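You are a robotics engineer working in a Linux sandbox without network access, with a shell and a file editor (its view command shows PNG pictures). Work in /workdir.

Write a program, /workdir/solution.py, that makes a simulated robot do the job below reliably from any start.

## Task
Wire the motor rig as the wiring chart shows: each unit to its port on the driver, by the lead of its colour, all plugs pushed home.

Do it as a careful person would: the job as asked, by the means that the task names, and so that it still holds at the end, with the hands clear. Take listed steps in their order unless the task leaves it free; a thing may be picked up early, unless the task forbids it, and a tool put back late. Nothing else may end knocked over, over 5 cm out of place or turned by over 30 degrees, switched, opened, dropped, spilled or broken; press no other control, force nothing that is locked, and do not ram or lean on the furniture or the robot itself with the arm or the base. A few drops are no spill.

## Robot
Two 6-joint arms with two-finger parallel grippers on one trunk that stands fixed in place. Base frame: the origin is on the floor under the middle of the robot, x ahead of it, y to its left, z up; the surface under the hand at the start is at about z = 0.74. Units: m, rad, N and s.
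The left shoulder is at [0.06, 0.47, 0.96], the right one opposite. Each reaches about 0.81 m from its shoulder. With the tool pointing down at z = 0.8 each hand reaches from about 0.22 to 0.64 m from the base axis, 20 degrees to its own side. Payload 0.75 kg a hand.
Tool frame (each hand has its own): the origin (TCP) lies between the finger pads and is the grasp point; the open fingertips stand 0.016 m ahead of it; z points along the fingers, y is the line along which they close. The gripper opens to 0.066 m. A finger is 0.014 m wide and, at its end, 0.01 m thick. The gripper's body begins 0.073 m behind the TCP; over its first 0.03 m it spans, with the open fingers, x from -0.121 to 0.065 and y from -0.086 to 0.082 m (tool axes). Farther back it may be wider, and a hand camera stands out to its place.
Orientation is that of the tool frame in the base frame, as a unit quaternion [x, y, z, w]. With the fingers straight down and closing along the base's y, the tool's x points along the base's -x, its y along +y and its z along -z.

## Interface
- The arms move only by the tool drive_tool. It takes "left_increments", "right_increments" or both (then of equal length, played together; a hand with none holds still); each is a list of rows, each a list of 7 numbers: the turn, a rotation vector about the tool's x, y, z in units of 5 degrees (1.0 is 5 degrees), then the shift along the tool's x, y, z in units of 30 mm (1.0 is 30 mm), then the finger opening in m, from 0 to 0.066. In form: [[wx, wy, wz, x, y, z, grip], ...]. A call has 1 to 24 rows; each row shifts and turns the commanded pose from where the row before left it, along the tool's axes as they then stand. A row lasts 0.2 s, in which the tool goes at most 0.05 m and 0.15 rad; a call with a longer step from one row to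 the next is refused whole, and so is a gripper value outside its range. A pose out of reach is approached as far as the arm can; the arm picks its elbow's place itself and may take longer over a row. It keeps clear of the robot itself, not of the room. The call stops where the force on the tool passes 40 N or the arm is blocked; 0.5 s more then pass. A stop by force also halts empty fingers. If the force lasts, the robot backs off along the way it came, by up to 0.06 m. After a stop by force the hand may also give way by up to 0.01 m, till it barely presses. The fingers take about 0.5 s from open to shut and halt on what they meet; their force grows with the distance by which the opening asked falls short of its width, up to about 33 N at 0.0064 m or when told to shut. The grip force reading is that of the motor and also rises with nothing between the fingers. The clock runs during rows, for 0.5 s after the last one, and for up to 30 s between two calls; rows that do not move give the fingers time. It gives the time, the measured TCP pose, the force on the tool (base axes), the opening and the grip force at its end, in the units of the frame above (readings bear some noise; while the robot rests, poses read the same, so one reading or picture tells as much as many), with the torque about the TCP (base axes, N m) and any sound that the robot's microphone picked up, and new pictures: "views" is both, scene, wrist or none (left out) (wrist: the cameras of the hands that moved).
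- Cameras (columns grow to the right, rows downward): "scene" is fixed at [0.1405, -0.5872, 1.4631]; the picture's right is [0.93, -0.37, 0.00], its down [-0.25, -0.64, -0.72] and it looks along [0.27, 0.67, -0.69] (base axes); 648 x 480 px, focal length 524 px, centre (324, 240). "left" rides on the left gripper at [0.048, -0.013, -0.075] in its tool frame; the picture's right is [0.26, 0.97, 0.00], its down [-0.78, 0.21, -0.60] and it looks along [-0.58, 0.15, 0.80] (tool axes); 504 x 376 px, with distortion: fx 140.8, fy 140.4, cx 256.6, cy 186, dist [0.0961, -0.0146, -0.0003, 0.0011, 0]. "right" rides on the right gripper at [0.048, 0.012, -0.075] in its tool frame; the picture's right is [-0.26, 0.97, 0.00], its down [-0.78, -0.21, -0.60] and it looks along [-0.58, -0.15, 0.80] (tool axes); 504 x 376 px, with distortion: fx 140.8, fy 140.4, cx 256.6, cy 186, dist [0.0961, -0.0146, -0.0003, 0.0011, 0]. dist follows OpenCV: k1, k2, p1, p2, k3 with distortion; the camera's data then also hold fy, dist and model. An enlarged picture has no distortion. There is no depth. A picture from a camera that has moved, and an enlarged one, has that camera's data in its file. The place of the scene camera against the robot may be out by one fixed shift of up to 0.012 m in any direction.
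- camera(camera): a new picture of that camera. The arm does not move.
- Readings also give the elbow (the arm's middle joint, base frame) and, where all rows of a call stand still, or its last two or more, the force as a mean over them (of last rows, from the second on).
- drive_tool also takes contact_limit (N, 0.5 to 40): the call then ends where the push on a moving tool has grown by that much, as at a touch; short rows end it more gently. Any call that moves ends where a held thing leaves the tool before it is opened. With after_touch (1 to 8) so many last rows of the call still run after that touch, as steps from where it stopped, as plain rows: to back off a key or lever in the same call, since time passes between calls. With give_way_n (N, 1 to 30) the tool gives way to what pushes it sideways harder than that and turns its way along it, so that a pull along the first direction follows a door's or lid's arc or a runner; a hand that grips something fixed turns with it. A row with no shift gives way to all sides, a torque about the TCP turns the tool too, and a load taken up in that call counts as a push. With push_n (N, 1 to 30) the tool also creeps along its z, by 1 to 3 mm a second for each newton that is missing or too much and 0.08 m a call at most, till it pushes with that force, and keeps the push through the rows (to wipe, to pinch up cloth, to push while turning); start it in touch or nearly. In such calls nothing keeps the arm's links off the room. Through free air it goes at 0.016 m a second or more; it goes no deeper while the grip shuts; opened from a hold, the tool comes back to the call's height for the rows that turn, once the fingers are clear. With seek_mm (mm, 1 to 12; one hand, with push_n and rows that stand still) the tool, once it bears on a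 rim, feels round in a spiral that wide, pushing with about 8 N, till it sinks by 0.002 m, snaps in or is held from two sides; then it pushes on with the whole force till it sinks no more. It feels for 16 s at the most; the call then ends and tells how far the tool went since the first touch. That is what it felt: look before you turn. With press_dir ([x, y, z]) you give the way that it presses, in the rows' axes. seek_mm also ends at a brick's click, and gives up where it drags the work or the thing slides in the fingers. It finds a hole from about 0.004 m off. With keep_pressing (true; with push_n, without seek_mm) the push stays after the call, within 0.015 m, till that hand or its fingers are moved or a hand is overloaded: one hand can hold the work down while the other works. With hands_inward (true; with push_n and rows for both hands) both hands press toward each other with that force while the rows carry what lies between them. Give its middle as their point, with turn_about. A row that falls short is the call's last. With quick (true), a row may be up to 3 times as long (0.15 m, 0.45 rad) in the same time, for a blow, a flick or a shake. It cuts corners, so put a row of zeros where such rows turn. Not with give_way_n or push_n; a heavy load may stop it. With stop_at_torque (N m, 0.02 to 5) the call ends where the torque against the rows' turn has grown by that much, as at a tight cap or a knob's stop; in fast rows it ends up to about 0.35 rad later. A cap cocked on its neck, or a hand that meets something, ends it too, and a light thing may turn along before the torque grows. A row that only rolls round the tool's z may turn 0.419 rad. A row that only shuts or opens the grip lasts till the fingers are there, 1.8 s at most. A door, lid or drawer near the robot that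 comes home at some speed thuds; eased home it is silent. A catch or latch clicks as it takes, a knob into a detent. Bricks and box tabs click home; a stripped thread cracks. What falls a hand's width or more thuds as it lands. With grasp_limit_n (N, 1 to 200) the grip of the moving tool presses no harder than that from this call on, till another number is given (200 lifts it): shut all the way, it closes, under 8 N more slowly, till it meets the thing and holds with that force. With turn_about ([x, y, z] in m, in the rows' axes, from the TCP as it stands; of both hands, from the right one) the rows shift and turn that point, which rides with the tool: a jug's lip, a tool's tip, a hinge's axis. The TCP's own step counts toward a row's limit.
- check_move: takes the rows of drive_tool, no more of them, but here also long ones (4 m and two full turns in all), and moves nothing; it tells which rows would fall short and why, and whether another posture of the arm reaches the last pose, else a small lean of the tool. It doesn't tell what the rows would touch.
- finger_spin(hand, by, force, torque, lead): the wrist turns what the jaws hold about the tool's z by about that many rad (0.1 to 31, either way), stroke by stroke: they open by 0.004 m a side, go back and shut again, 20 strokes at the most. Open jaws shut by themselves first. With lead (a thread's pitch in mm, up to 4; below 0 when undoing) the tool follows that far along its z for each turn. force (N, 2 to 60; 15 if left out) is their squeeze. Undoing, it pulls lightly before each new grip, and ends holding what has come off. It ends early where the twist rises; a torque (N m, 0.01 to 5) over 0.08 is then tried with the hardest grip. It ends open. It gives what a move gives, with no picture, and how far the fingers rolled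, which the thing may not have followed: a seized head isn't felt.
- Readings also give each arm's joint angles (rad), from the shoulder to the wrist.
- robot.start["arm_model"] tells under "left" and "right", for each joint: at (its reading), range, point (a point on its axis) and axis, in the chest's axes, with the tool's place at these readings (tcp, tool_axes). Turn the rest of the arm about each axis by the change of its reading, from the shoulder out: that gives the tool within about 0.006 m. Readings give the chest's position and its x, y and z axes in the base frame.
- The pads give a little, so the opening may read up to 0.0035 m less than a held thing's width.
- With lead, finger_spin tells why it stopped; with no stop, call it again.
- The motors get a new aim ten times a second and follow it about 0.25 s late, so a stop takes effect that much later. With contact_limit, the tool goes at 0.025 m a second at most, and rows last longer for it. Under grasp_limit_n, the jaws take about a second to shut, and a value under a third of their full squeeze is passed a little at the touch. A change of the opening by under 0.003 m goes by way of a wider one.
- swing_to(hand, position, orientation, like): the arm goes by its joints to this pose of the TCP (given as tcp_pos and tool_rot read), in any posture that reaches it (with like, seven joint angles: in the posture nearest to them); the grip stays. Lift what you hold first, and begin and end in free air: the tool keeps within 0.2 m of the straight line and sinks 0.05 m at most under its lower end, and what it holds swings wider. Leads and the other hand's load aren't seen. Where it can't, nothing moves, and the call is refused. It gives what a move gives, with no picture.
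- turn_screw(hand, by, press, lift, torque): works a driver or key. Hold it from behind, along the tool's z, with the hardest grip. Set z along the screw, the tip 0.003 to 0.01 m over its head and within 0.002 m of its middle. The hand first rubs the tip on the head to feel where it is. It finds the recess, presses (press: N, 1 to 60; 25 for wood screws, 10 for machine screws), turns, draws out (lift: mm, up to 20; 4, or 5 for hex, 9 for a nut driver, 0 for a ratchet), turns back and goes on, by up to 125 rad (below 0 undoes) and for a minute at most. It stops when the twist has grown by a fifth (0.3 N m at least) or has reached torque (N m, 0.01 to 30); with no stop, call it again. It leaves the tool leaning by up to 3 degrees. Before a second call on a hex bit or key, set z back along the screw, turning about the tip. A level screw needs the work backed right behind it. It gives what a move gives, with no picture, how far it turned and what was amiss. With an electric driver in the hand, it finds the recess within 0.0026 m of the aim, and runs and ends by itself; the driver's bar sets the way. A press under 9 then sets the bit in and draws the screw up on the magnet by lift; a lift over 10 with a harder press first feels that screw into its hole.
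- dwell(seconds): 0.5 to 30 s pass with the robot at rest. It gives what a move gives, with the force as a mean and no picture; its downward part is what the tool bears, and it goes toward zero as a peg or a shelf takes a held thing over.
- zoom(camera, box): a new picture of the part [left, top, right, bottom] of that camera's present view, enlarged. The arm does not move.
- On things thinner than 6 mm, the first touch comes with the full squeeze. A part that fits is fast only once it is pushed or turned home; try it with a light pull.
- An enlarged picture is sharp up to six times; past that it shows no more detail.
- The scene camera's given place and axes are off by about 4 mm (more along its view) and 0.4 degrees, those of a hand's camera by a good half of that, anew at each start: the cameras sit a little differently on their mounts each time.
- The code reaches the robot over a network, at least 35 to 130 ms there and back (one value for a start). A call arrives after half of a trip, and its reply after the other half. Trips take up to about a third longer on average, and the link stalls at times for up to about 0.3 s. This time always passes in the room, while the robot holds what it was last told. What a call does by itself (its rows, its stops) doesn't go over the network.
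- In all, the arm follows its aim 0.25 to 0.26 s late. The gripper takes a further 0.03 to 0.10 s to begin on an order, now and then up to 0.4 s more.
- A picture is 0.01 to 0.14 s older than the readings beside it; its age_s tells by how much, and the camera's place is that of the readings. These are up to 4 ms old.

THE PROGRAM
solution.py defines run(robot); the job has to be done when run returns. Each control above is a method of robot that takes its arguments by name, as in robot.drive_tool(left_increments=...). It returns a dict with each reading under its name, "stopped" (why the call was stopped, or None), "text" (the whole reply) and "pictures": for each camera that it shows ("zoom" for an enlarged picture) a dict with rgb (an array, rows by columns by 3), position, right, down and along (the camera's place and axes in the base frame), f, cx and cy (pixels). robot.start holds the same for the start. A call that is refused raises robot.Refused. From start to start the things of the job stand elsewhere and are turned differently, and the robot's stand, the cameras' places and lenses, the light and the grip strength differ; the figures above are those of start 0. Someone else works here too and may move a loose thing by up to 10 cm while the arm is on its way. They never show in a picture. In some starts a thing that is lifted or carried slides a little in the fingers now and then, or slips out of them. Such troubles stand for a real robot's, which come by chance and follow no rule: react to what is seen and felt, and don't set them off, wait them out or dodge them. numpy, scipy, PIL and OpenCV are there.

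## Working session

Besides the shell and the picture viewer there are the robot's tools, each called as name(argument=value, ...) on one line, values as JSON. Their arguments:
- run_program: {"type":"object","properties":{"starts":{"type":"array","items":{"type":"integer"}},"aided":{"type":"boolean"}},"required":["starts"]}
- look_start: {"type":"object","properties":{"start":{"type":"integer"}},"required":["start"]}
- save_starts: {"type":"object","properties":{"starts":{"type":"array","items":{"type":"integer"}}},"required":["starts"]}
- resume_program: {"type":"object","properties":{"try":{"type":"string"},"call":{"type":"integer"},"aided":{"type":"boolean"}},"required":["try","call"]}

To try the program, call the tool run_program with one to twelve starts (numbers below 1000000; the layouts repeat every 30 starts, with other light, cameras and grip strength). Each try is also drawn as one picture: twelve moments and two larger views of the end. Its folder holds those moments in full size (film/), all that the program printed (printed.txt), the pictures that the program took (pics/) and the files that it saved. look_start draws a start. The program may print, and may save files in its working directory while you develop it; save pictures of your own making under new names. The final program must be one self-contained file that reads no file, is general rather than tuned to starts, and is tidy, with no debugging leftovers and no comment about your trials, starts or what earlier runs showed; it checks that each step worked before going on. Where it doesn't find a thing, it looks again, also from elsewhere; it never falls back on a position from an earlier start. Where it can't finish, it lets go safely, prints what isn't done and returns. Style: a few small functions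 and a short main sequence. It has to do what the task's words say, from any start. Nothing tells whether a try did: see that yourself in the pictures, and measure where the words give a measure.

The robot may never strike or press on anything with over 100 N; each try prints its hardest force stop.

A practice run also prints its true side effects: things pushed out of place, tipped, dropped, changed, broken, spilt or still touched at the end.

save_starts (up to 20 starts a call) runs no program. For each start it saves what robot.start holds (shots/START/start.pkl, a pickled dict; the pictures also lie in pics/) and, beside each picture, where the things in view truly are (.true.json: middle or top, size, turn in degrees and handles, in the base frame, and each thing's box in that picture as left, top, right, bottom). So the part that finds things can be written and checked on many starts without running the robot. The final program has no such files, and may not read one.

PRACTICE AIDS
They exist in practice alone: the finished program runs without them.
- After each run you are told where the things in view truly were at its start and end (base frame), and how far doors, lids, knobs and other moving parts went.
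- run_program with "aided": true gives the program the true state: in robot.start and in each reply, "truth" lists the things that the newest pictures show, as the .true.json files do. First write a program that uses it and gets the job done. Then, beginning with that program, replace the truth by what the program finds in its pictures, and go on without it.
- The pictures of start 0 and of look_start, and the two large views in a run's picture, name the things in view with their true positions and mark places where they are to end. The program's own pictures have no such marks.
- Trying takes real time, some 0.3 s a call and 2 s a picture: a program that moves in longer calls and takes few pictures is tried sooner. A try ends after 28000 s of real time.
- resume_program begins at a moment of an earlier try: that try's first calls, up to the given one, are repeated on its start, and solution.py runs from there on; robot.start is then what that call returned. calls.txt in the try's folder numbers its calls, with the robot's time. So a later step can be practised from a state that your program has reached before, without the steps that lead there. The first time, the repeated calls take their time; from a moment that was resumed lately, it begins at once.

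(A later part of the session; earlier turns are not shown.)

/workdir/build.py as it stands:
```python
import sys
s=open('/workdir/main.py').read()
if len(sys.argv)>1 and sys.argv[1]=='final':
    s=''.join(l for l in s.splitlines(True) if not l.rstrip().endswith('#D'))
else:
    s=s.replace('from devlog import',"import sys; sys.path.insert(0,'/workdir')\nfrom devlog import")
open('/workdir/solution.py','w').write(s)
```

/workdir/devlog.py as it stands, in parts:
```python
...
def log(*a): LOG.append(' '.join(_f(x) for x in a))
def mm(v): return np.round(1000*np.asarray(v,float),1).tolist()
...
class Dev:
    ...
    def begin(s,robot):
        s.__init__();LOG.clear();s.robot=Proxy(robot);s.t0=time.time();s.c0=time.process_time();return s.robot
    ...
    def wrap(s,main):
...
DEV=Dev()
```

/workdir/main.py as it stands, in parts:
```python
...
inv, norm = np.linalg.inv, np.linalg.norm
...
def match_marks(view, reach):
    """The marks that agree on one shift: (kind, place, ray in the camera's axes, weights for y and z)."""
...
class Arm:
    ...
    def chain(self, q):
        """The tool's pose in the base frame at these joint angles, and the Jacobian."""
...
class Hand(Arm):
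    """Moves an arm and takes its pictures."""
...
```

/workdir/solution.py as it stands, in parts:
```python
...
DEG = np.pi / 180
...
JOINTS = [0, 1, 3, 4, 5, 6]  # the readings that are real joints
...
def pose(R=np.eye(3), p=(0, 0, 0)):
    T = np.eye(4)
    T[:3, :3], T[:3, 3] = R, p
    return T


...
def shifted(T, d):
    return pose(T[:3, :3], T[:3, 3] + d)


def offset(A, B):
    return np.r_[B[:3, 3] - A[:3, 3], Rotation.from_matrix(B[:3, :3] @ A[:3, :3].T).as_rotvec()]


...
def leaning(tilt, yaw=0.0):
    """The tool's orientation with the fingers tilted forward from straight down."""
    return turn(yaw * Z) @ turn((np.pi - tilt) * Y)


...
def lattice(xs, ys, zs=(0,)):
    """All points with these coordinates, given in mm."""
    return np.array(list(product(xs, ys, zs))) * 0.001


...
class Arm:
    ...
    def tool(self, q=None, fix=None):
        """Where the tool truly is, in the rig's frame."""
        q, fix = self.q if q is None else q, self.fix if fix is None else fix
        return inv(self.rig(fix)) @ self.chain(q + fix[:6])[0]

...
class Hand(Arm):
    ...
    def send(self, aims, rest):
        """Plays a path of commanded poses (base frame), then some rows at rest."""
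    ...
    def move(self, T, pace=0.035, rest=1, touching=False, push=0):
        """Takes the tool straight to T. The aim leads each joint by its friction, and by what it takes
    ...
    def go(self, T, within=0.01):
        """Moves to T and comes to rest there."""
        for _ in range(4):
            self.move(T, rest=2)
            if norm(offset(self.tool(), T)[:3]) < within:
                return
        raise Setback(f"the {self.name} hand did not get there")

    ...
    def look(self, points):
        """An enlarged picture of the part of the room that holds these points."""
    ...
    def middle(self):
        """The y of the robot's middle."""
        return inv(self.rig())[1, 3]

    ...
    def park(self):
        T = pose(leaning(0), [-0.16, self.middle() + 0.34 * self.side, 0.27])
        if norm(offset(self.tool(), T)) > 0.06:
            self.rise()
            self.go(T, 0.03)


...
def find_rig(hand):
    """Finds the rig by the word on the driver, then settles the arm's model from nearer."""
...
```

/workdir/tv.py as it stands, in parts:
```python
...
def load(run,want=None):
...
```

View /workdir/v/a.png

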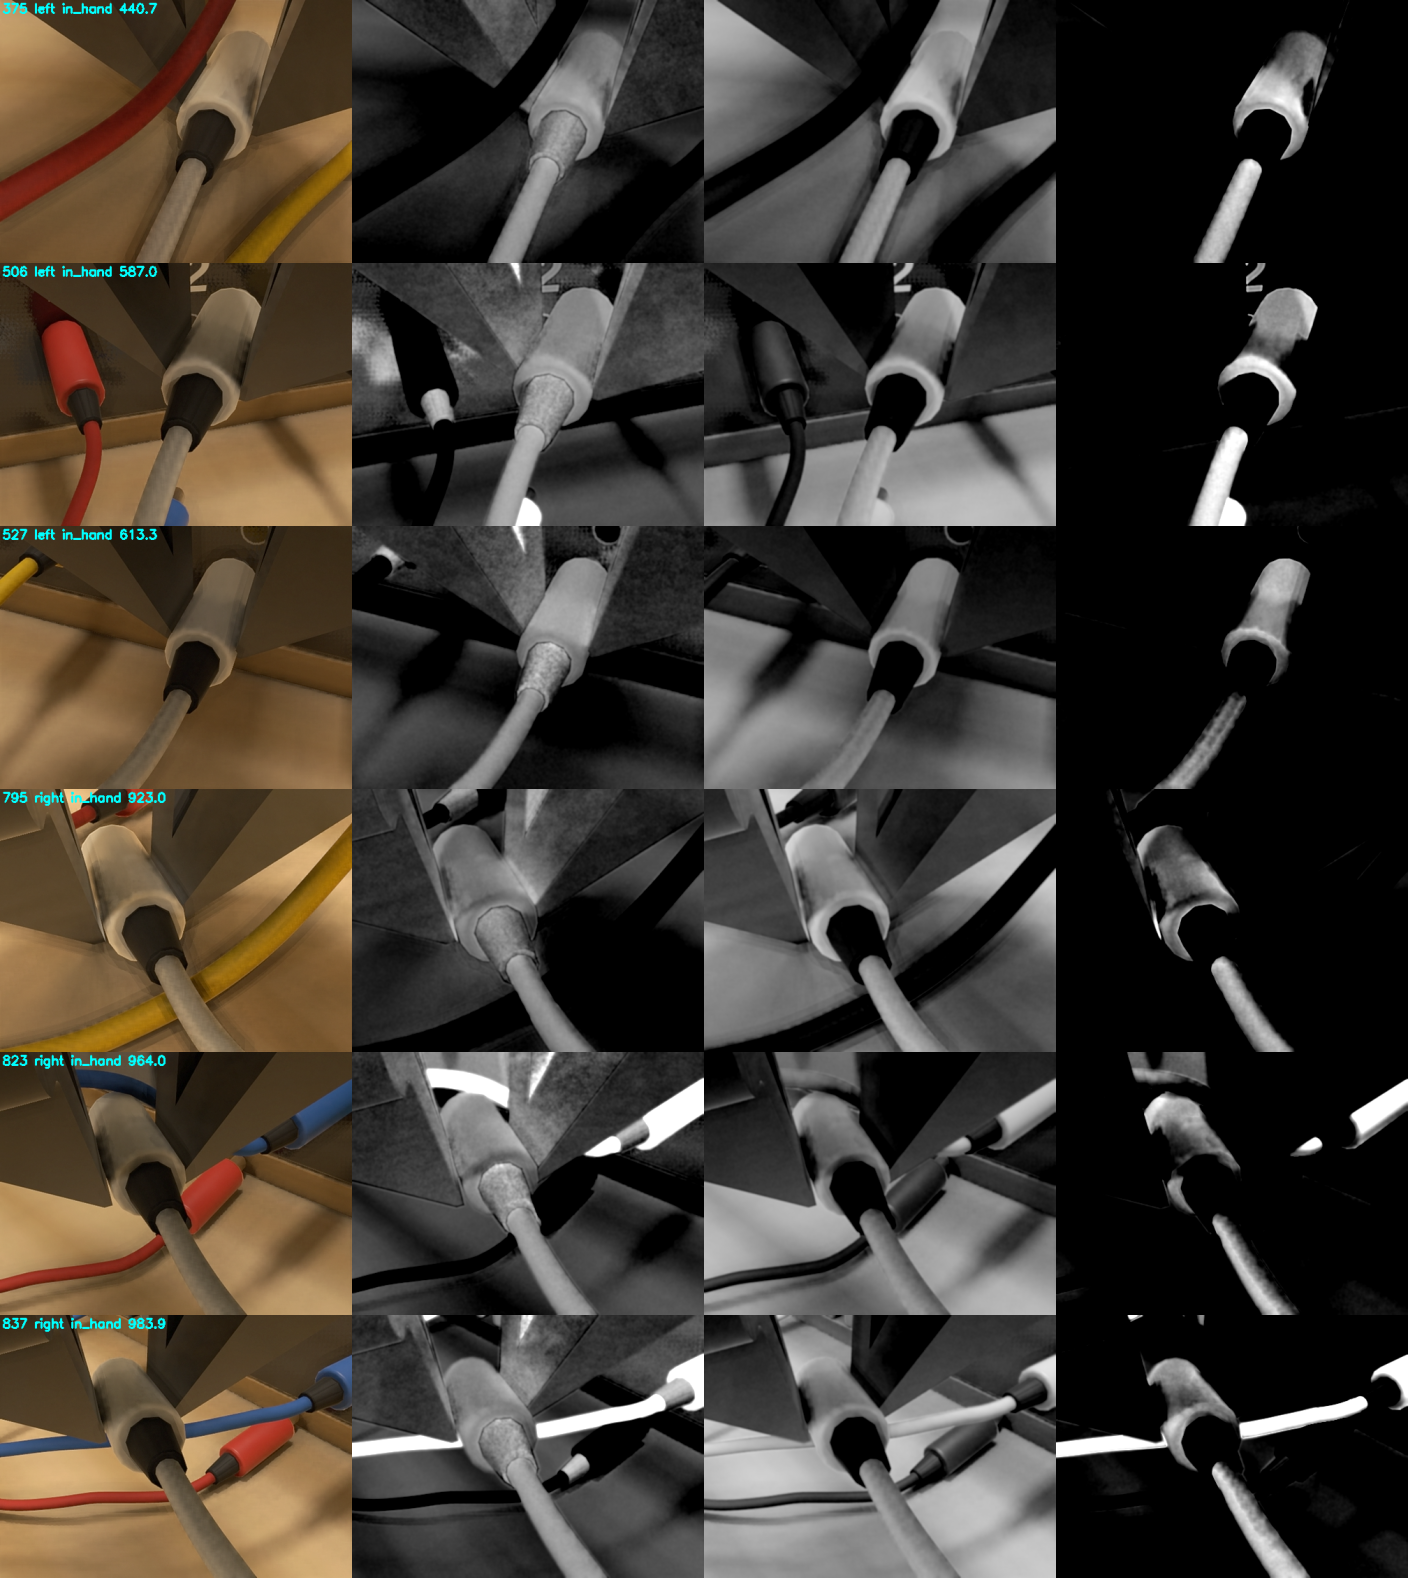

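```bash
cd /workdir && cat > t_fr2.py <<'E'
import pickle,sys,glob,tv
from main import *
np.set_printoptions(linewidth=170,suppress=True,precision=1)
M=pickle.load(open(tv.rd(sys.argv[1])+'/moves.pkl','rb'))
class R: start=pickle.load(open('shots/0/start.pkl','rb'))
im=np.full((6*170,1600,3),255,np.uint8)
for c,nm in enumerate(('left','right')):
    H=Hand(R,nm);D=[m for m in M if m['hand']==nm]
    L=np.array([m['lead'] for m in D]);Q=np.array([m['q'] for m in D]);S=np.array([m['speed'] for m in D])
    free=np.array([not m['touching'] and m['rest']>0 for m in D]);dq=np.array([m['q']-m['start'] for m in D])
    rho=np.array([norm((H.chain(q)[0][:3,3]-H.chain(q)[0][:3,2]*0.2-H.points[1])[:2]) for q in Q])
    for j in range(6):
        y0=j*170+85
        for a in(-40,-20,0,20,40): cv2.line(im,(0,int(y0-a*1.6)),(1600,int(y0-a*1.6)),(0,0,0) if a==0 else (220,220,220))
        for k in np.where(free)[0]:
            if abs(S[k,j])<0.003 or dq[k,j]*np.sign(S[k,j])<0.002: continue
            col=(0,0,255) if S[k,j]>0 else (255,0,0)
            if Q[k,4]<0.4: col=(150,150,255) if S[k,j]>0 else (255,200,150)
            y=int(y0-np.clip(L[k,j]*1000,-52,52)*1.6)
            cv2.circle(im,(int(c*800+10+k/len(D)*380),y),2,col,-1)
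            cv2.circle(im,(int(c*800+410+(rho[k]-0.25)/0.37*380),y),2,col,-1)
for x in(400,800,1200): cv2.line(im,(x,0),(x,1020),(0,0,0))
cv2.imwrite('v/a.png',im)
E
python3 t_fr2.py 013
```

```text
(no output)
```

View /workdir/v/a.png

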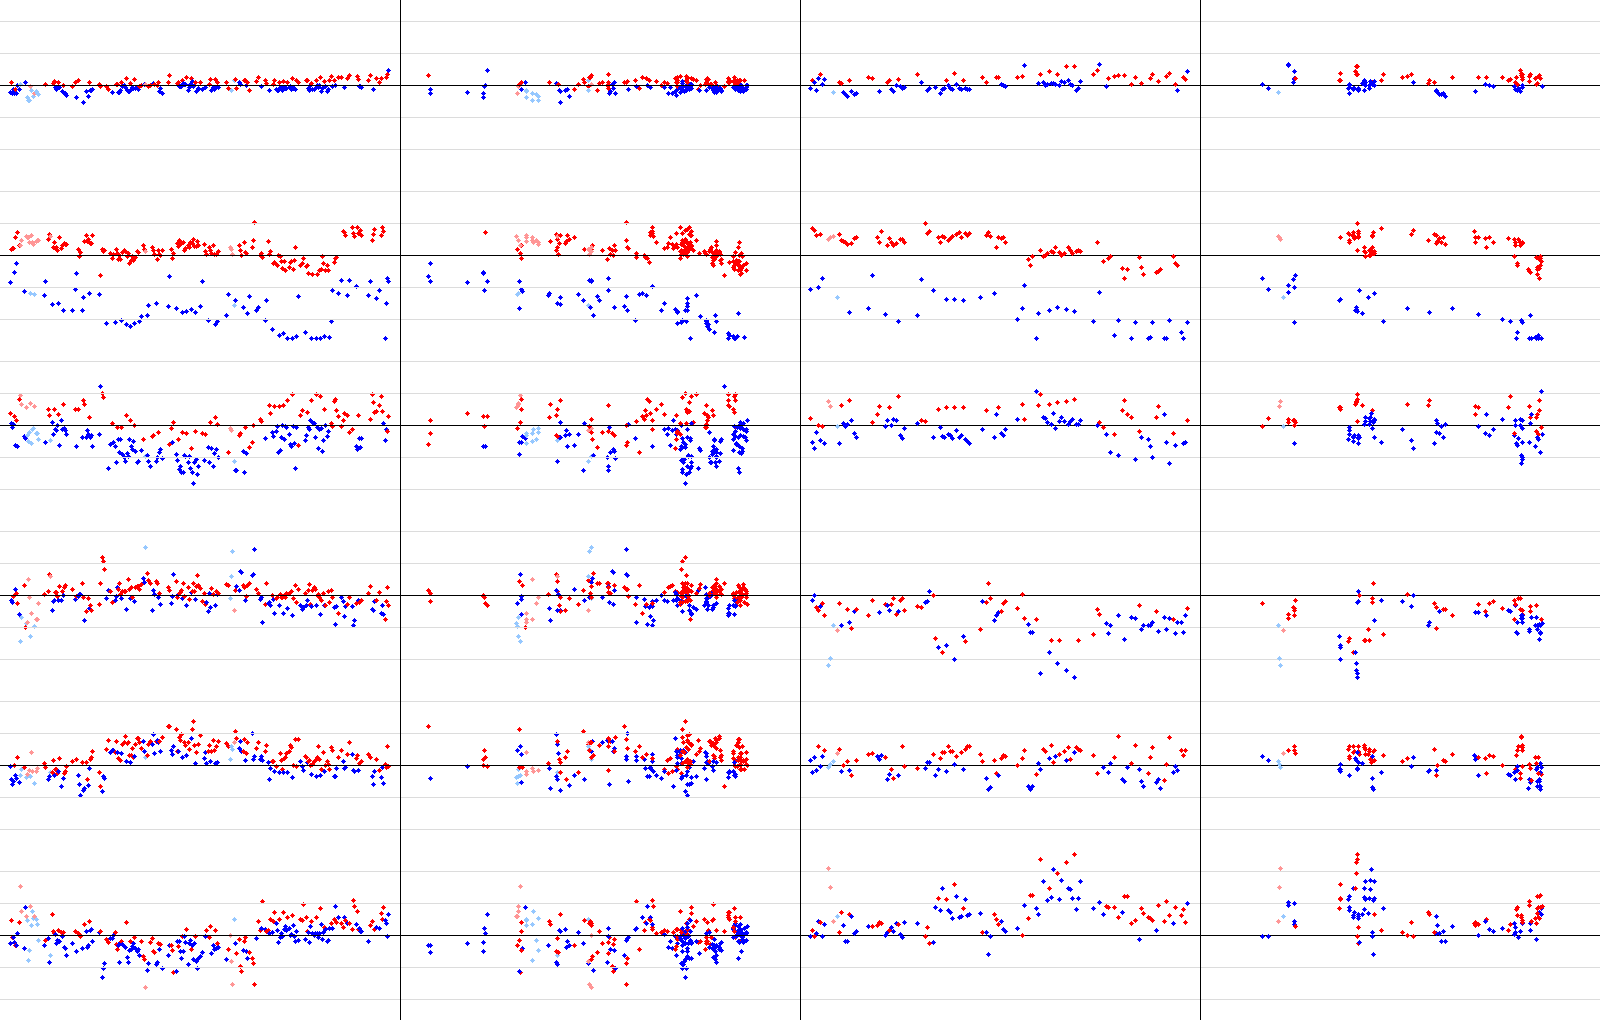

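```bash
cd /workdir && cat > t_fr3.py <<'E'
import pickle,sys,glob,tv
from main import *
np.set_printoptions(linewidth=170,suppress=True,precision=1)
M=pickle.load(open(tv.rd(sys.argv[1])+'/moves.pkl','rb'))
class R: start=pickle.load(open('shots/0/start.pkl','rb'))
im=np.full((6*170,1600,3),255,np.uint8)
K=np.array([180,200,310,57,154,7.])
for c,nm in enumerate(('left','right')):
    H=Hand(R,nm);D=[m for m in M if m['hand']==nm]
    L=np.array([m['lead'] for m in D]);Q=np.array([m['q'] for m in D]);S=np.array([m['speed'] for m in D]);Tq=np.array([m['tau'] for m in D])
    free=np.array([not m['touching'] and m['rest']>0 for m in D]);dq=np.array([m['q']-m['start'] for m in D])
    rho=np.array([norm((H.chain(q)[0][:3,3]-H.chain(q)[0][:3,2]*0.2-H.points[1])[:2]) for q in Q])
    slow=np.array([m['tag']=='line_up' for m in D])
    for j in range(6):
        y0=j*170+85
        for a in(-40,-20,0,20,40): cv2.line(im,(0,int(y0-a*1.6)),(1600,int(y0-a*1.6)),(0,0,0) if a==0 else (220,220,220))
        for k in range(len(D)):
            if not D[k]['rest'] or Q[k,4]<0.4: continue
            col=(0,0,255) if S[k,j]>0 else (255,0,0)
            if abs(S[k,j])<0.003 or dq[k,j]*np.sign(S[k,j])<0.002: col=(150,150,150)
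            if not free[k]: col=(0,180,0)
            y=lambda a:int(y0-np.clip(a*1000,-52,52)*1.6)
            cv2.circle(im,(int(c*800+10+k/len(D)*380),y(L[k,j]-Tq[k,j]/K[j])),2,col,-1)
            cv2.circle(im,(int(c*800+410+k/len(D)*380),y(Tq[k,j]/K[j])),2,col,-1)
        out=[]
        for lag in(1,2,4,8,16,32):
            d=[L[k+lag,j]-L[k,j] for k in range(len(D)-lag) if slow[k] and slow[k+lag] and min(abs(S[k,j]),abs(S[k+lag,j]))>0.003 and S[k,j]*S[k+lag,j]>0]
            out.append('%5.1f±%3.1f(%3d)'%(1000*np.mean(d),1000*np.std(d),len(d)) if len(d)>2 else ' '*14)
        print(nm,j,*out)
for x in(400,800,1200): cv2.line(im,(x,0),(x,1020),(0,0,0))
cv2.imwrite('v/a.png',im)
E
python3 t_fr3.py 013; sed -n 975,1000p runs/013_start0/log.txt | cut -c1-170
```

```text
left 0  -0.0±1.4( 57)  -0.1±2.0( 55)   0.0±2.1( 80)   0.1±2.0( 55)   0.5±2.0( 24)   0.5±2.2( 34)
left 1  -0.2±3.4( 66)   0.3±3.5( 58)  -0.0±3.3( 72)   0.1±3.2( 43)  -1.5±5.4( 21)  -1.0±8.6( 36)
left 2  -0.4±7.2( 62)  -1.1±7.1( 55)  -0.6±7.0( 87)  -1.1±7.9( 56)   1.4±9.1( 24)   0.6±8.1( 33)
left 3   0.1±5.9( 47)   1.2±5.0( 47)   0.4±4.5( 71)  -0.2±6.0( 49)   0.4±5.2( 24)   1.7±7.2( 32)
left 4  -0.4±5.8( 46)   1.0±6.3( 50)   0.5±7.3( 73)   0.3±6.2( 50)  -1.8±5.9( 23)  -1.1±6.7( 33)
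left 5  -1.1±6.5( 58)  -1.4±6.5( 58)   0.2±7.2( 85)  -0.1±7.2( 56)   0.5±6.3( 25)  -1.2±6.8( 36)
right 0  -0.1±1.7( 28)   0.1±2.3( 23)   0.3±2.3( 35)   0.3±2.4( 19)   1.1±3.2(  6)   1.1±2.4(  8)
right 1  -0.3±1.9( 33)   0.0±2.2( 28)   0.8±2.1( 32)   1.1±2.1( 18)   0.4±2.3(  8)  -0.4±5.1(  9)
right 2  -0.5±3.7( 28)  -0.9±4.1( 23)  -1.3±3.8( 36)  -0.9±2.6( 20)  -0.2±4.0(  6)  -0.0±6.6(  8)
right 3  -2.8±8.6( 18)   1.8±9.0( 15)   0.6±6.0( 20)  -1.5±6.4( 10)                              
right 4  -1.4±4.4( 19)   0.5±4.3( 17)   1.9±5.9( 26)   0.4±2.3( 16)  -0.5±5.9(  6)   5.6±6.0(  6)
right 5   1.0±8.0( 25)  -0.9±10.0( 17)  -0.7±7.6( 31)  -1.0±10.1( 15)  -3.0±10.4(  5)  18.4±9.6(  8)
    look 572 <genexpr> 404
    register 2 [0, 2, 4] 5 moved [-0.0, -0.1, 0.1] [-0.0, -0.0, -0.0] chi 0.2
    look 573 in_hand 669
  in hand 0.0103 [6.8, -1.7, 12.5] [-8.8, 30.7] 0.8
    move l [-9.0, 0.2, -47.7] to [-48.9, -16.9, 57.9] left [0.0, -0.2, 2.8] [-0.2, -0.4, 0.1] F [1.3, -2.2, 1.8]
    move l [10.0, -0.2, 2.8] to [-38.9, -16.9, 57.9] left [0.5, 0.0, 2.6] [-0.4, -0.3, 0.1] F [-5.6, 9.1, 0.2]
    look 576 in_hand 692
  in hand 0.0103 [6.8, -1.7, 12.5] [-8.7, 30.7] 0.8
    move l [6.4, -0.0, 2.7] to [-32.9, -17.0, 58.0] left [0.2, 1.0, 2.7] [0.0, -0.1, -0.0] F [0.6, -1.9, 0.4]
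    move l [5.2, 1.0, 2.7] to [-27.9, -17.0, 58.0] left [1.1, -1.1, 4.6] [-0.1, -0.1, -0.1] F [-5.8, 8.8, 0.6]
  lined up 4 [-4.1, 1.1, -4.7]
    move l [-19.9, -1.1, 4.6] to [-48.9, -17.0, 58.0] left [0.7, -1.2, 6.8] [-0.6, -0.3, -0.0] F [6.3, -8.7, -2.7]
    move l [10.7, -1.2, 6.8] to [-38.9, -17.0, 58.0] left [0.5, -2.3, 3.9] [-0.3, -0.3, -0.2] F [-4.5, 7.4, 1.6]
    look 581 in_hand 676
  in hand 0.0103 [6.8, -1.7, 12.6] [-8.5, 30.7] 0.8
    move l [6.4, -2.3, 3.9] to [-32.9, -17.0, 58.0] left [0.2, -0.7, 2.5] [-0.2, -0.2, -0.1] F [-6.1, 9.1, 1.3]
    move l [5.2, -0.7, 2.5] to [-27.9, -17.0, 58.0] left [0.8, 0.1, 3.5] [-0.3, -0.2, -0.2] F [-6.6, 9.5, 1.4]
  lined up 4 [-3.8, 0.0, -3.7]
    move l [-20.2, 0.1, 3.5] to [-48.9, -17.0, 58.0] left [1.2, -1.0, 6.5] [-0.5, -0.5, 0.1] F [5.5, -8.2, -2.5]
    move l [11.2, -1.0, 6.5] to [-38.9, -17.0, 58.0] left [0.1, -1.8, 4.7] [-0.5, -0.2, 0.2] F [-6.2, 9.4, 0.7]
    look 586 in_hand 676
  in hand 0.0103 [6.8, -1.7, 12.6] [-8.4, 30.6] 0.8
    move l [6.1, -1.8, 4.7] to [-32.9, -17.0, 58.1] left [-0.1, 0.2, 5.1] [-0.3, -0.1, 0.2] F [-6.2, 9.4, 0.9]
    move l [4.9, 0.2, 5.1] to [-27.9, -17.0, 58.1] left [0.3, -0.3, 6.4] [-0.3, -0.2, 0.1] F [-6.7, 9.8, 1.6]
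  lined up 4 [-3.3, 0.4, -6.5]
    move l [-20.7, -0.3, 6.4] to [-48.9, -17.0, 58.1] left [0.7, -1.0, 7.4] [-0.5, -0.3, -0.0] F [5.9, -9.7, -2.2]
```

View /workdir/v/a.png

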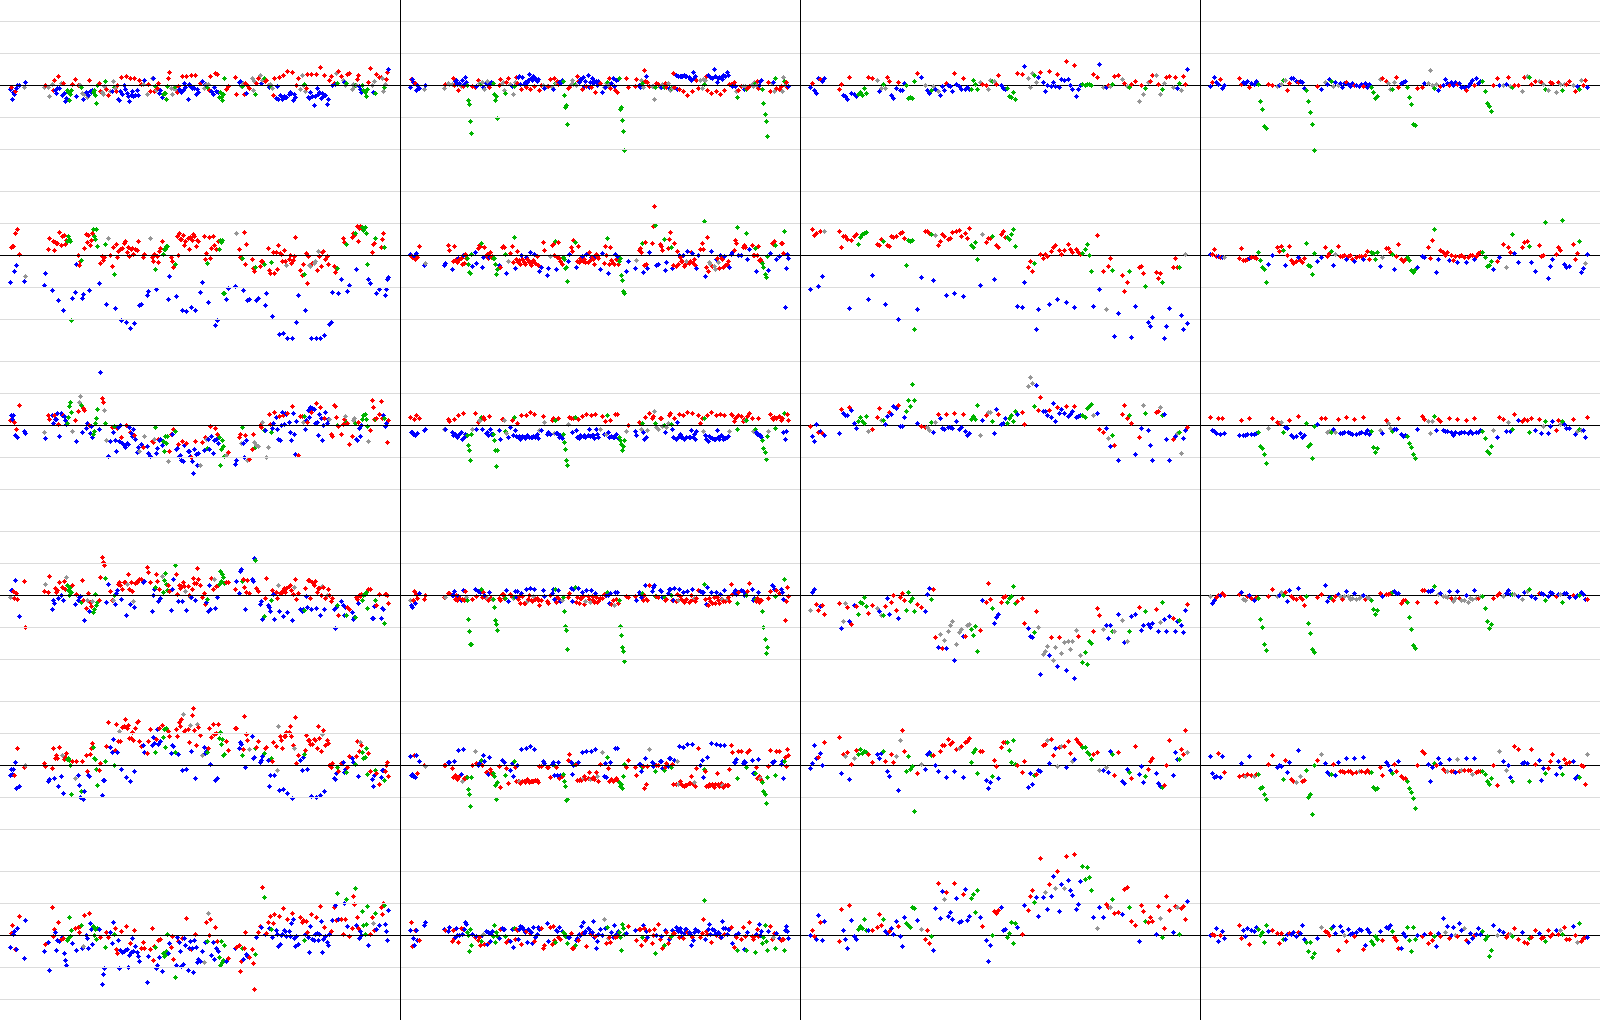

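```bash
cd /workdir && cat > t_j.py <<'E'
import tv,cv2,numpy as np
from main import *
np.set_printoptions(linewidth=170,suppress=True,precision=2)
for lo,hi,name in((335,362,'3'),(425,452,'2'),(575,600,'4'),(620,642,'4'),(668,692,'GRIP')):
  V=tv.load('013',lambda d:d['tag']=='in_hand' and lo<d['n']<hi)
  print(name)
  for v in V.values():
    out=[]
    for kind,P,ray,w in match_marks(v,0.005):
        if kind=='edge': continue
        D=v.T[:3,:3]@ray;e=(v.T[:3,3]-D*v.T[0,3]/D[0]-P)[1:]
        out.append(f'{kind[0]}{P[1]:.2f} {e*1000}')
    print(v.n,v.toolT[:3,3]*1000,*out)
E
python3 t_j.py
```

```text
3
337 [-47.83  23.36  99.92] s0.06 [-0.01  0.1 ]
340 [-47.67  20.93  52.16]
345 [-47.38  22.36  50.65]
350 [-47.85  20.41  51.77]
355 [-47.97  22.47  49.91]
360 [-48.03  21.43  49.8 ]
2
427 [-45.48  61.93 106.34]
430 [-42.05  63.01  54.71]
435 [-40.96  63.42  53.23]
440 [-42.87  61.11  54.15]
445 [-41.04  62.59  53.2 ]
450 [-42.96  61.4   53.61]
4
576 [-39.08 -17.13  55.18]
581 [-39.62 -14.43  54.07]
586 [-38.84 -15.23  53.31]
591 [-39.69 -15.04  51.09]
596 [-39.48 -15.55  53.66]
4
625 [-42.49 -17.31  51.09]
630 [-41.91 -16.5   50.27]
635 [-43.97 -17.25  52.28]
640 [-42.08 -17.54  52.98]
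GRIP
670 [ -47.81 -240.55   58.39]
675 [ -47.41 -239.92   58.68]
680 [ -47.57 -240.8    59.2 ]
685 [ -48.28 -238.9    58.66]
```

```bash
cd /workdir && python3 build.py && cat >> solution.py <<'E'

def run2(robot):
    robot = DEV.begin(robot)
    hands = [Hand(robot, "left"), Hand(robot, "right")]
    hands[1].park()
    h=hands[0]; find_rig(h)
    y=h.middle()+0.08
    T=pose(leaning(25*DEG),[-0.04,y,0.06])
    h.go(shifted(T,[-0.02,0,0.03]));h.move(shifted(T,-0.012*X));h.move(T)
    B=h.aim; rec=[]
    def note(tag):
        r=robot.last
        v=h.look(y*Y+lattice([0],(-10,110),(10,74)))
        es=[]
        for kind,P,ray,w in match_marks(v,0.005):
            if kind!='socket': continue
            D=v.T[:3,:3]@ray;es.append((v.T[:3,3]-D*v.T[0,3]/D[0]-P)[1:])
        e=offset(h.tool(),T); e2=offset(h.tool(v.q),T); qj=np.array(r['left_joint angles'])[JOINTS]
        log(tag,'read',mm(e[:3]),mm(e[3:]),'cam',mm(e2[:3]),mm(e2[3:]),'joints',mm(offset(h.tool(qj),T)[:3]),qj.tolist(),'vis',mm(np.mean(es,0)) if es else None,len(es))
    note('first')
    for k in range(3):
        h.send([],2);note('rest')
    for k in range(8):
        h.send([shifted(B,-0.02*X)],1);h.send([B],1);note('two calls')
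    for k in range(8):
        h.send([shifted(B,-0.02*X)]*2+[shifted(B,-d*X) for d in(0.014,0.008,0.004,0.002,0)],2);note('one call')
    for k in range(8):
        h.send([shifted(B,0.0001*k*X)],2);note('tiny')
run = DEV.wrap(run2)
E
```

```text
(no output)
```

run_program(starts=[0,1])

```text
start 0: the program ran to its end; ended at 68 s after 75 calls; force stops 0; side effects: none; picture: runs/014_start0/film.png
truly, at the start (base frame, m): red lead middle [0.305, 0.22, 0.744]; red plug middle [0.416, 0.227, 0.746], turned -97.0 degrees; red plug middle [0.41, 0.183, 0.746], turned -98.0 degrees; yellow lead middle [0.313, 0.02, 0.743]; yellow plug middle [0.423, 0.003, 0.746], turned -110.0 degrees; yellow plug middle [0.408, -0.038, 0.746], turned -110.0 degrees; blue lead middle [0.359, 0.267, 0.743]; blue plug middle [0.446, 0.337, 0.746], turned -63.0 degrees; blue plug middle [0.466, 0.298, 0.746], turned -63.0 degrees; orange lead middle [0.281, -0.262, 0.743]; orange plug middle [0.381, -0.212, 0.746], turned -75.0 degrees; orange plug middle [0.392, -0.255, 0.746], turned -75.0 degrees; white lead middle [0.339, 0.133, 0.743]; white plug middle [0.449, 0.123, 0.746], turned -106.0 degrees; white plug middle [0.437, 0.081, 0.746], turned -106.0 degrees; green lead middle [0.232, -0.102, 0.742]
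truly, at the end (base frame, m): red lead middle [0.305, 0.22, 0.744]; red plug middle [0.416, 0.227, 0.746], turned -97.0 degrees; red plug middle [0.41, 0.183, 0.746], turned -98.0 degrees; yellow lead middle [0.313, 0.02, 0.743]; yellow plug middle [0.423, 0.003, 0.746], turned -110.0 degrees; yellow plug middle [0.408, -0.038, 0.746], turned -110.0 degrees; blue lead middle [0.359, 0.267, 0.743]; blue plug middle [0.446, 0.337, 0.746], turned -63.0 degrees; blue plug middle [0.466, 0.298, 0.746], turned -63.0 degrees; orange lead middle [0.281, -0.262, 0.743]; orange plug middle [0.381, -0.212, 0.746], turned -75.0 degrees; orange plug middle [0.392, -0.255, 0.746], turned -75.0 degrees; white lead middle [0.339, 0.133, 0.743]; white plug middle [0.449, 0.123, 0.746], turned -106.0 degrees; white plug middle [0.437, 0.081, 0.746], turned -106.0 degrees; green lead middle [0.232, -0.102, 0.742]
real 89 setbacks 0

start 1: the program ran to its end; ended at 70 s after 75 calls; force stops 0; side effects: none; picture: runs/014_start1/film.png
truly, at the start (base frame, m): red lead middle [0.345, 0.14, 0.743]; red plug middle [0.453, 0.158, 0.746], turned -89.0 degrees; red plug middle [0.455, 0.114, 0.746], turned -97.0 degrees; yellow lead middle [0.334, -0.075, 0.743]; yellow plug middle [0.443, -0.096, 0.746], turned -112.0 degrees; yellow plug middle [0.426, -0.137, 0.746], turned -112.0 degrees; blue lead middle [0.327, 0.236, 0.744]; blue plug middle [0.433, 0.267, 0.746], turned 110.0 degrees; blue plug middle [0.429, 0.215, 0.746], turned 76.0 degrees; orange lead middle [0.325, -0.34, 0.743]; orange plug middle [0.429, -0.302, 0.746], turned -81.0 degrees; orange plug middle [0.436, -0.345, 0.746], turned -81.0 degrees; white lead middle [0.286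, 0.027, 0.743]; white plug middle [0.395, 0.006, 0.746], turned -113.0 degrees; white plug middle [0.378, -0.035, 0.746], turned -113.0 degrees; green lead middle [0.36, -0.249, 0.743]
truly, at the end (base frame, m): red lead middle [0.345, 0.14, 0.743]; red plug middle [0.453, 0.158, 0.746], turned -89.0 degrees; red plug middle [0.455, 0.114, 0.746], turned -97.0 degrees; yellow lead middle [0.334, -0.075, 0.743]; yellow plug middle [0.443, -0.096, 0.746], turned -112.0 degrees; yellow plug middle [0.426, -0.137, 0.746], turned -112.0 degrees; blue lead middle [0.327, 0.236, 0.744]; blue plug middle [0.433, 0.267, 0.746], turned 110.0 degrees; blue plug middle [0.429, 0.215, 0.746], turned 76.0 degrees; orange lead middle [0.325, -0.34, 0.743]; orange plug middle [0.429, -0.302, 0.746], turned -81.0 degrees; orange plug middle [0.436, -0.345, 0.746], turned -81.0 degrees; white lead middle [0.286, 0.027, 0.743]; white plug middle [0.395, 0.006, 0.746], turned -113.0 degrees; white plug middle [0.378, -0.035, 0.746], turned -113.0 degrees; green lead middle [0.36, -0.249, 0.743]
real 86 setbacks 0
```

```bash
cd /workdir; ls -dt runs/* | head -2; for d in $(ls -dt runs/* | head -2); do grep "read\|== end" $d/log.txt | cut -c1-220; done
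```

```text
runs/014_start0
runs/014_start1
first read [0.8, -1.2, 2.1] [-8.9, -4.1, 3.7] cam [0.7, -1.3, 2.2] [-9.6, -4.6, 4.7] joints [0.2, -1.4, 1.7] [0.874, 0.78, 1.311, -0.504, 0.831, 1.098] vis [0.2, -0.5] 2
rest read [0.6, -1.0, 1.9] [-8.5, -4.1, 1.9] cam [0.5, -1.2, 2.1] [-9.1, -4.2, 4.5] joints [0.3, -1.3, 1.8] [0.874, 0.78, 1.311, -0.503, 0.831, 1.098] vis [0.3, -0.5] 2
rest read [0.3, -0.9, 1.8] [-8.5, -4.1, 1.9] cam [0.3, -1.0, 1.9] [-8.7, -3.9, 4.3] joints [-0.1, -0.8, 1.1] [0.874, 0.78, 1.309, -0.503, 0.831, 1.098] vis [0.2, -0.6] 2
rest read [0.1, -0.8, 1.7] [-6.9, -4.0, 4.2] cam [0.3, -1.0, 1.8] [-8.1, -3.6, 4.3] joints [0.3, -1.4, 2.3] [0.874, 0.782, 1.309, -0.503, 0.833, 1.098] vis [0.3, -0.6] 2
two calls read [1.1, 1.0, 1.2] [-8.9, -4.2, 4.0] cam [1.4, 0.8, 0.9] [-8.7, -4.0, 5.6] joints [1.0, 1.0, 0.9] [0.878, 0.782, 1.304, -0.503, 0.836, 1.098] vis [0.3, -0.4] 2
two calls read [1.6, -0.2, 2.4] [-7.0, -6.0, 4.2] cam [2.1, -0.3, 2.6] [-9.7, -5.0, 4.8] joints [2.1, -0.3, 2.9] [0.878, 0.782, 1.311, -0.504, 0.833, 1.101] vis [0.4, -0.7] 2
two calls read [1.1, 0.2, 1.6] [-8.5, -4.2, 2.0] cam [0.8, -0.1, 1.8] [-8.7, -4.1, 4.7] joints [0.5, 0.0, 1.4] [0.876, 0.782, 1.306, -0.503, 0.834, 1.098] vis [0.4, -0.6] 2
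two calls read [0.5, 0.2, 2.1] [-6.1, -4.2, 0.4] cam [0.5, 0.2, 2.3] [-7.2, -4.4, 1.2] joints [-0.0, 0.4, 1.4] [0.876, 0.784, 1.302, -0.503, 0.836, 1.101] vis [0.2, -0.7] 2
two calls read [0.1, -0.3, 2.2] [-6.1, -4.1, 0.3] cam [0.1, -0.5, 2.3] [-7.5, -4.8, 1.2] joints [-0.3, -0.4, 2.1] [0.874, 0.784, 1.304, -0.501, 0.834, 1.101] vis [0.3, -0.5] 2
two calls read [0.7, -0.8, 2.6] [-8.1, -6.1, -0.1] cam [0.7, -0.9, 2.7] [-9.4, -6.5, 0.8] joints [0.3, -1.3, 2.8] [0.874, 0.784, 1.306, -0.501, 0.836, 1.101] vis [0.2, -0.5] 2
two calls read [3.0, -2.6, 5.9] [-12.6, -10.3, 0.6] cam [3.0, -2.8, 5.6] [-14.3, -10.0, 1.0] joints [2.9, -2.8, 6.2] [0.876, 0.784, 1.318, -0.504, 0.831, 1.105] vis [0.3, -0.4] 2
two calls read [2.2, -0.5, 2.6] [-8.6, -8.0, 1.8] cam [1.9, -0.6, 2.8] [-9.3, -6.5, 1.2] joints [1.9, 0.1, 2.4] [0.878, 0.782, 1.309, -0.503, 0.834, 1.103] vis [0.2, -0.4] 2
one call read [0.9, 0.0, 1.7] [-6.1, -6.1, 0.4] cam [1.2, -0.2, 2.1] [-7.9, -5.2, 1.7] joints [0.7, -0.2, 1.8] [0.876, 0.782, 1.307, -0.503, 0.834, 1.103] vis [0.3, -0.6] 2
one call read [1.0, 0.0, 1.9] [-6.1, -6.1, 0.4] cam [1.4, -0.3, 2.4] [-8.0, -5.3, 1.7] joints [0.7, -0.2, 1.8] [0.876, 0.782, 1.307, -0.503, 0.834, 1.103] vis [0.3, -0.8] 2
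one call read [0.3, 0.2, 2.5] [-6.1, -4.2, 0.4] cam [0.5, -0.0, 2.3] [-7.1, -4.5, 1.1] joints [0.3, 0.1, 2.5] [0.876, 0.785, 1.304, -0.503, 0.834, 1.101] vis [0.3, -0.4] 2
one call read [-0.5, 0.3, 1.6] [-6.1, -4.2, 0.5] cam [-0.6, -0.0, 1.9] [-6.9, -4.7, 1.6] joints [-0.9, 0.1, 1.4] [0.874, 0.785, 1.3, -0.501, 0.836, 1.098] vis [0.3, -0.5] 2
one call read [-0.5, 0.1, 2.9] [-6.1, -4.1, 0.4] cam [-0.3, 0.2, 2.9] [-7.2, -4.4, 1.5] joints [-0.8, 0.2, 2.5] [0.874, 0.787, 1.3, -0.501, 0.834, 1.1] vis [0.3, -0.7] 2
one call read [0.8, -0.3, 4.1] [-8.5, -8.0, 1.8] cam [0.8, -0.6, 4.4] [-9.7, -6.7, 1.3] joints [1.0, -0.6, 4.3] [0.876, 0.787, 1.306, -0.503, 0.834, 1.101] vis [0.2, -0.7] 2
one call read [-0.1, 0.6, 2.8] [-6.1, -4.2, 0.4] cam [0.1, 0.3, 2.9] [-7.4, -4.9, 1.2] joints [-0.1, 0.9, 2.3] [0.876, 0.787, 1.299, -0.501, 0.836, 1.1] vis [0.4, -0.8] 2
one call read [-1.0, -0.1, 2.9] [-6.0, -6.0, 0.4] cam [-0.8, -0.5, 2.9] [-7.8, -4.9, 1.6] joints [-1.2, -0.2, 2.5] [0.873, 0.787, 1.3, -0.501, 0.834, 1.098] vis [0.3, -0.4] 2
tiny read [-1.3, 0.0, 2.7] [-6.0, -4.1, 0.4] cam [-1.1, -0.3, 2.7] [-7.2, -4.5, 1.3] joints [-1.4, 0.0, 2.2] [0.873, 0.787, 1.299, -0.501, 0.834, 1.098] vis [0.3, -0.3] 2
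tiny read [-1.5, 0.1, 2.6] [-6.0, -4.1, 0.5] cam [-1.2, -0.2, 2.6] [-7.2, -4.5, 1.6] joints [-1.2, -0.2, 3.3] [0.873, 0.789, 1.299, -0.501, 0.834, 1.098] vis [0.3, -0.4] 2
tiny read [-1.5, 0.0, 2.5] [-6.0, -4.1, 0.5] cam [-1.5, -0.1, 2.9] [-7.0, -4.4, 1.1] joints [-1.7, 0.3, 2.7] [0.873, 0.789, 1.297, -0.501, 0.834, 1.098] vis [0.2, -0.7] 2
tiny read [-1.6, 0.1, 2.4] [-6.0, -4.1, 0.5] cam [-1.6, -0.0, 2.8] [-7.3, -4.7, 1.5] joints [-1.7, 0.5, 2.3] [0.873, 0.789, 1.295, -0.499, 0.836, 1.096] vis [0.3, -0.7] 2
tiny read [-1.8, 0.1, 2.3] [-6.0, -4.1, 0.5] cam [-1.8, 0.1, 2.7] [-7.0, -4.5, 1.3] joints [-1.7, 0.5, 2.3] [0.873, 0.789, 1.295, -0.499, 0.836, 1.096] vis [0.2, -0.7] 2
tiny read [-1.9, 0.2, 2.3] [-6.0, -4.1, 0.5] cam [-2.1, 0.2, 2.6] [-6.8, -4.3, 1.0] joints [-2.1, 1.0, 1.6] [0.873, 0.789, 1.293, -0.499, 0.836, 1.096] vis [0.2, -0.6] 2
tiny read [-2.3, 0.2, 2.4] [-5.6, -4.1, -1.4] cam [-2.2, 0.1, 2.4] [-6.4, -4.1, 1.1] joints [-1.9, 0.8, 2.8] [0.873, 0.791, 1.293, -0.499, 0.836, 1.096] vis [0.3, -0.5] 2
tiny read [-2.4, 0.2, 2.3] [-5.5, -4.1, -1.4] cam [-2.4, 0.1, 2.4] [-6.3, -4.0, 0.9] joints [-1.9, 0.8, 2.8] [0.873, 0.791, 1.293, -0.499, 0.836, 1.096] vis [0.4, -0.4] 2
== end call 75 real 89 cpu 7
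first read [0.4, -0.4, 0.6] [-1.1, -4.2, 0.6] cam [0.4, -0.6, 0.3] [0.7, -5.6, 2.1] joints [0.5, -0.3, 0.1] [0.864, 0.771, 1.328, -0.457, 0.782, 1.129] vis None 0
rest read [0.1, -0.2, 0.5] [0.9, -4.3, 1.1] cam [0.1, -0.3, 0.2] [1.3, -5.2, 1.9] joints [0.1, 0.2, -0.5] [0.864, 0.771, 1.326, -0.457, 0.782, 1.129] vis None 0
rest read [-0.1, -0.1, 0.4] [0.9, -4.3, 1.1] cam [-0.1, -0.3, 0.1] [1.7, -4.9, 1.5] joints [0.3, -0.1, 0.6] [0.864, 0.773, 1.326, -0.457, 0.782, 1.129] vis None 0
rest read [-0.1, -0.0, 0.2] [1.3, -4.3, -0.9] cam [-0.5, -0.2, 0.0] [2.0, -4.3, 1.4] joints [0.0, 0.2, 0.3] [0.864, 0.773, 1.325, -0.457, 0.782, 1.129] vis None 0
two calls read [0.1, -0.1, 0.8] [0.9, -4.3, 1.1] cam [0.1, -0.1, 0.8] [0.6, -5.6, 2.2] joints [0.3, -0.0, 1.4] [0.864, 0.775, 1.325, -0.457, 0.782, 1.129] vis None 0
two calls read [0.3, -0.3, 1.3] [0.9, -4.3, 1.1] cam [-0.2, -0.4, 0.9] [0.5, -5.7, 2.2] joints [0.5, -0.3, 1.8] [0.864, 0.775, 1.326, -0.457, 0.782, 1.129] vis None 0
two calls read [0.6, 1.2, 1.7] [0.9, -4.2, 1.1] cam [0.3, 1.3, 1.5] [0.8, -5.3, 2.1] joints [0.2, 1.6, 1.3] [0.866, 0.778, 1.319, -0.457, 0.784, 1.131] vis None 0
two calls read [-0.2, 1.0, 1.3] [-1.1, -4.3, 0.6] cam [-0.2, 0.9, 1.3] [0.8, -5.4, 2.0] joints [0.2, 1.6, 1.3] [0.866, 0.778, 1.319, -0.457, 0.784, 1.129] vis None 0
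two calls read [0.1, 1.3, 1.0] [0.9, -4.3, 1.1] cam [-0.3, 1.0, 0.8] [0.5, -5.7, 1.9] joints [0.1, 1.6, 1.1] [0.866, 0.778, 1.318, -0.457, 0.785, 1.129] vis None 0
two calls read [0.7, -0.3, 2.9] [-3.5, -8.6, 2.2] cam [0.7, -0.8, 2.7] [-2.6, -7.8, 1.9] joints [0.7, -0.5, 2.9] [0.864, 0.777, 1.326, -0.457, 0.782, 1.129] vis None 0
two calls read [0.7, -0.0, 1.6] [-1.5, -6.7, 2.6] cam [0.6, -0.1, 1.4] [-1.3, -6.9, 2.0] joints [1.2, 0.4, 1.5] [0.866, 0.775, 1.325, -0.457, 0.784, 1.129] vis None 0
two calls read [-0.4, 0.5, 0.9] [0.9, -4.3, 1.1] cam [-0.7, 0.2, 0.9] [0.5, -5.3, 1.6] joints [-0.3, 0.4, 1.4] [0.864, 0.777, 1.321, -0.457, 0.784, 1.127] vis None 0
one call read [0.4, -0.0, 2.0] [-3.0, -6.6, 0.2] cam [0.3, -0.0, 1.9] [-0.6, -6.6, 1.7] joints [0.6, -0.7, 2.6] [0.864, 0.777, 1.325, -0.457, 0.784, 1.129] vis None 0
one call read [-0.6, 0.5, 1.3] [-1.1, -4.7, 0.6] cam [-0.3, 0.2, 1.0] [0.6, -5.4, 2.0] joints [-0.3, 0.4, 1.4] [0.864, 0.777, 1.321, -0.457, 0.784, 1.127] vis None 0
one call read [1.2, -0.4, 3.3] [-3.5, -8.6, 2.2] cam [1.4, -0.9, 3.2] [-2.9, -8.4, 1.3] joints [1.7, -0.4, 3.4] [0.866, 0.777, 1.328, -0.459, 0.782, 1.131] vis None 0
one call read [0.7, -0.1, 2.9] [-1.5, -6.7, 2.6] cam [0.9, -0.6, 2.9] [-1.5, -7.3, 1.8] joints [0.3, -0.3, 2.7] [0.864, 0.777, 1.326, -0.459, 0.78, 1.131] vis None 0
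one call read [0.3, 0.5, 1.7] [0.5, -6.7, 3.0] cam [0.1, 0.5, 1.4] [-0.6, -6.1, 2.1] joints [-0.3, 0.4, 1.4] [0.864, 0.777, 1.321, -0.457, 0.784, 1.129] vis None 0
one call read [0.7, 1.5, 1.5] [0.9, -4.2, 1.1] cam [0.3, 1.6, 1.4] [1.0, -5.3, 2.0] joints [0.2, 1.6, 1.3] [0.866, 0.778, 1.319, -0.457, 0.784, 1.131] vis None 0
one call read [0.1, 0.8, 1.9] [-1.1, -4.2, 0.6] cam [-0.2, 0.6, 1.7] [0.6, -5.5, 2.0] joints [-0.3, 0.6, 1.9] [0.864, 0.778, 1.321, -0.457, 0.782, 1.129] vis None 0
one call read [0.8, 0.5, 2.5] [-1.1, -6.6, 0.6] cam [0.7, 0.8, 2.3] [-0.6, -6.6, 1.8] joints [1.1, 0.6, 2.6] [0.866, 0.778, 1.323, -0.457, 0.784, 1.131] vis None 0
tiny read [0.5, 0.7, 2.3] [-1.1, -6.7, 0.6] cam [0.4, 1.0, 2.1] [0.1, -6.2, 1.5] joints [0.6, 1.1, 2.0] [0.866, 0.778, 1.321, -0.457, 0.784, 1.131] vis None 0
tiny read [0.3, 1.1, 2.2] [-1.1, -4.2, 0.6] cam [0.1, 1.1, 1.9] [0.5, -5.8, 1.1] joints [0.2, 1.6, 1.3] [0.866, 0.778, 1.319, -0.457, 0.784, 1.131] vis None 0
tiny read [0.1, 1.2, 2.1] [-0.6, -4.2, -1.3] cam [-0.1, 0.8, 2.0] [0.8, -5.2, 0.7] joints [0.4, 1.3, 2.5] [0.866, 0.78, 1.319, -0.457, 0.784, 1.131] vis None 0
tiny read [-0.1, 1.3, 2.0] [0.9, -4.3, 1.1] cam [-0.3, 0.9, 2.0] [1.1, -4.9, 0.5] joints [0.2, 1.6, 2.2] [0.866, 0.78, 1.318, -0.457, 0.784, 1.131] vis None 0
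tiny read [-0.6, 1.3, 1.9] [0.9, -4.3, 1.1] cam [-0.4, 1.0, 2.0] [1.3, -4.8, 0.2] joints [0.2, 1.6, 2.2] [0.866, 0.78, 1.318, -0.457, 0.784, 1.131] vis None 0
tiny read [-1.0, 1.2, 1.9] [0.9, -4.3, 1.1] cam [-0.9, 1.0, 1.5] [0.4, -4.9, 1.5] joints [-1.0, 1.3, 1.5] [0.864, 0.78, 1.316, -0.457, 0.784, 1.129] vis None 0
tiny read [-0.9, 1.1, 1.9] [0.9, -4.3, 1.1] cam [-1.2, 1.1, 1.5] [0.8, -4.7, 1.1] joints [-1.0, 1.3, 1.5] [0.864, 0.78, 1.316, -0.457, 0.784, 1.129] vis None 0
tiny read [-1.1, 1.1, 1.9] [0.9, -4.3, 1.1] cam [-1.3, 1.1, 1.5] [0.9, -4.6, 0.9] joints [-1.2, 1.5, 2.0] [0.864, 0.782, 1.314, -0.457, 0.784, 1.129] vis None 0
== end call 75 real 86 cpu 6
```

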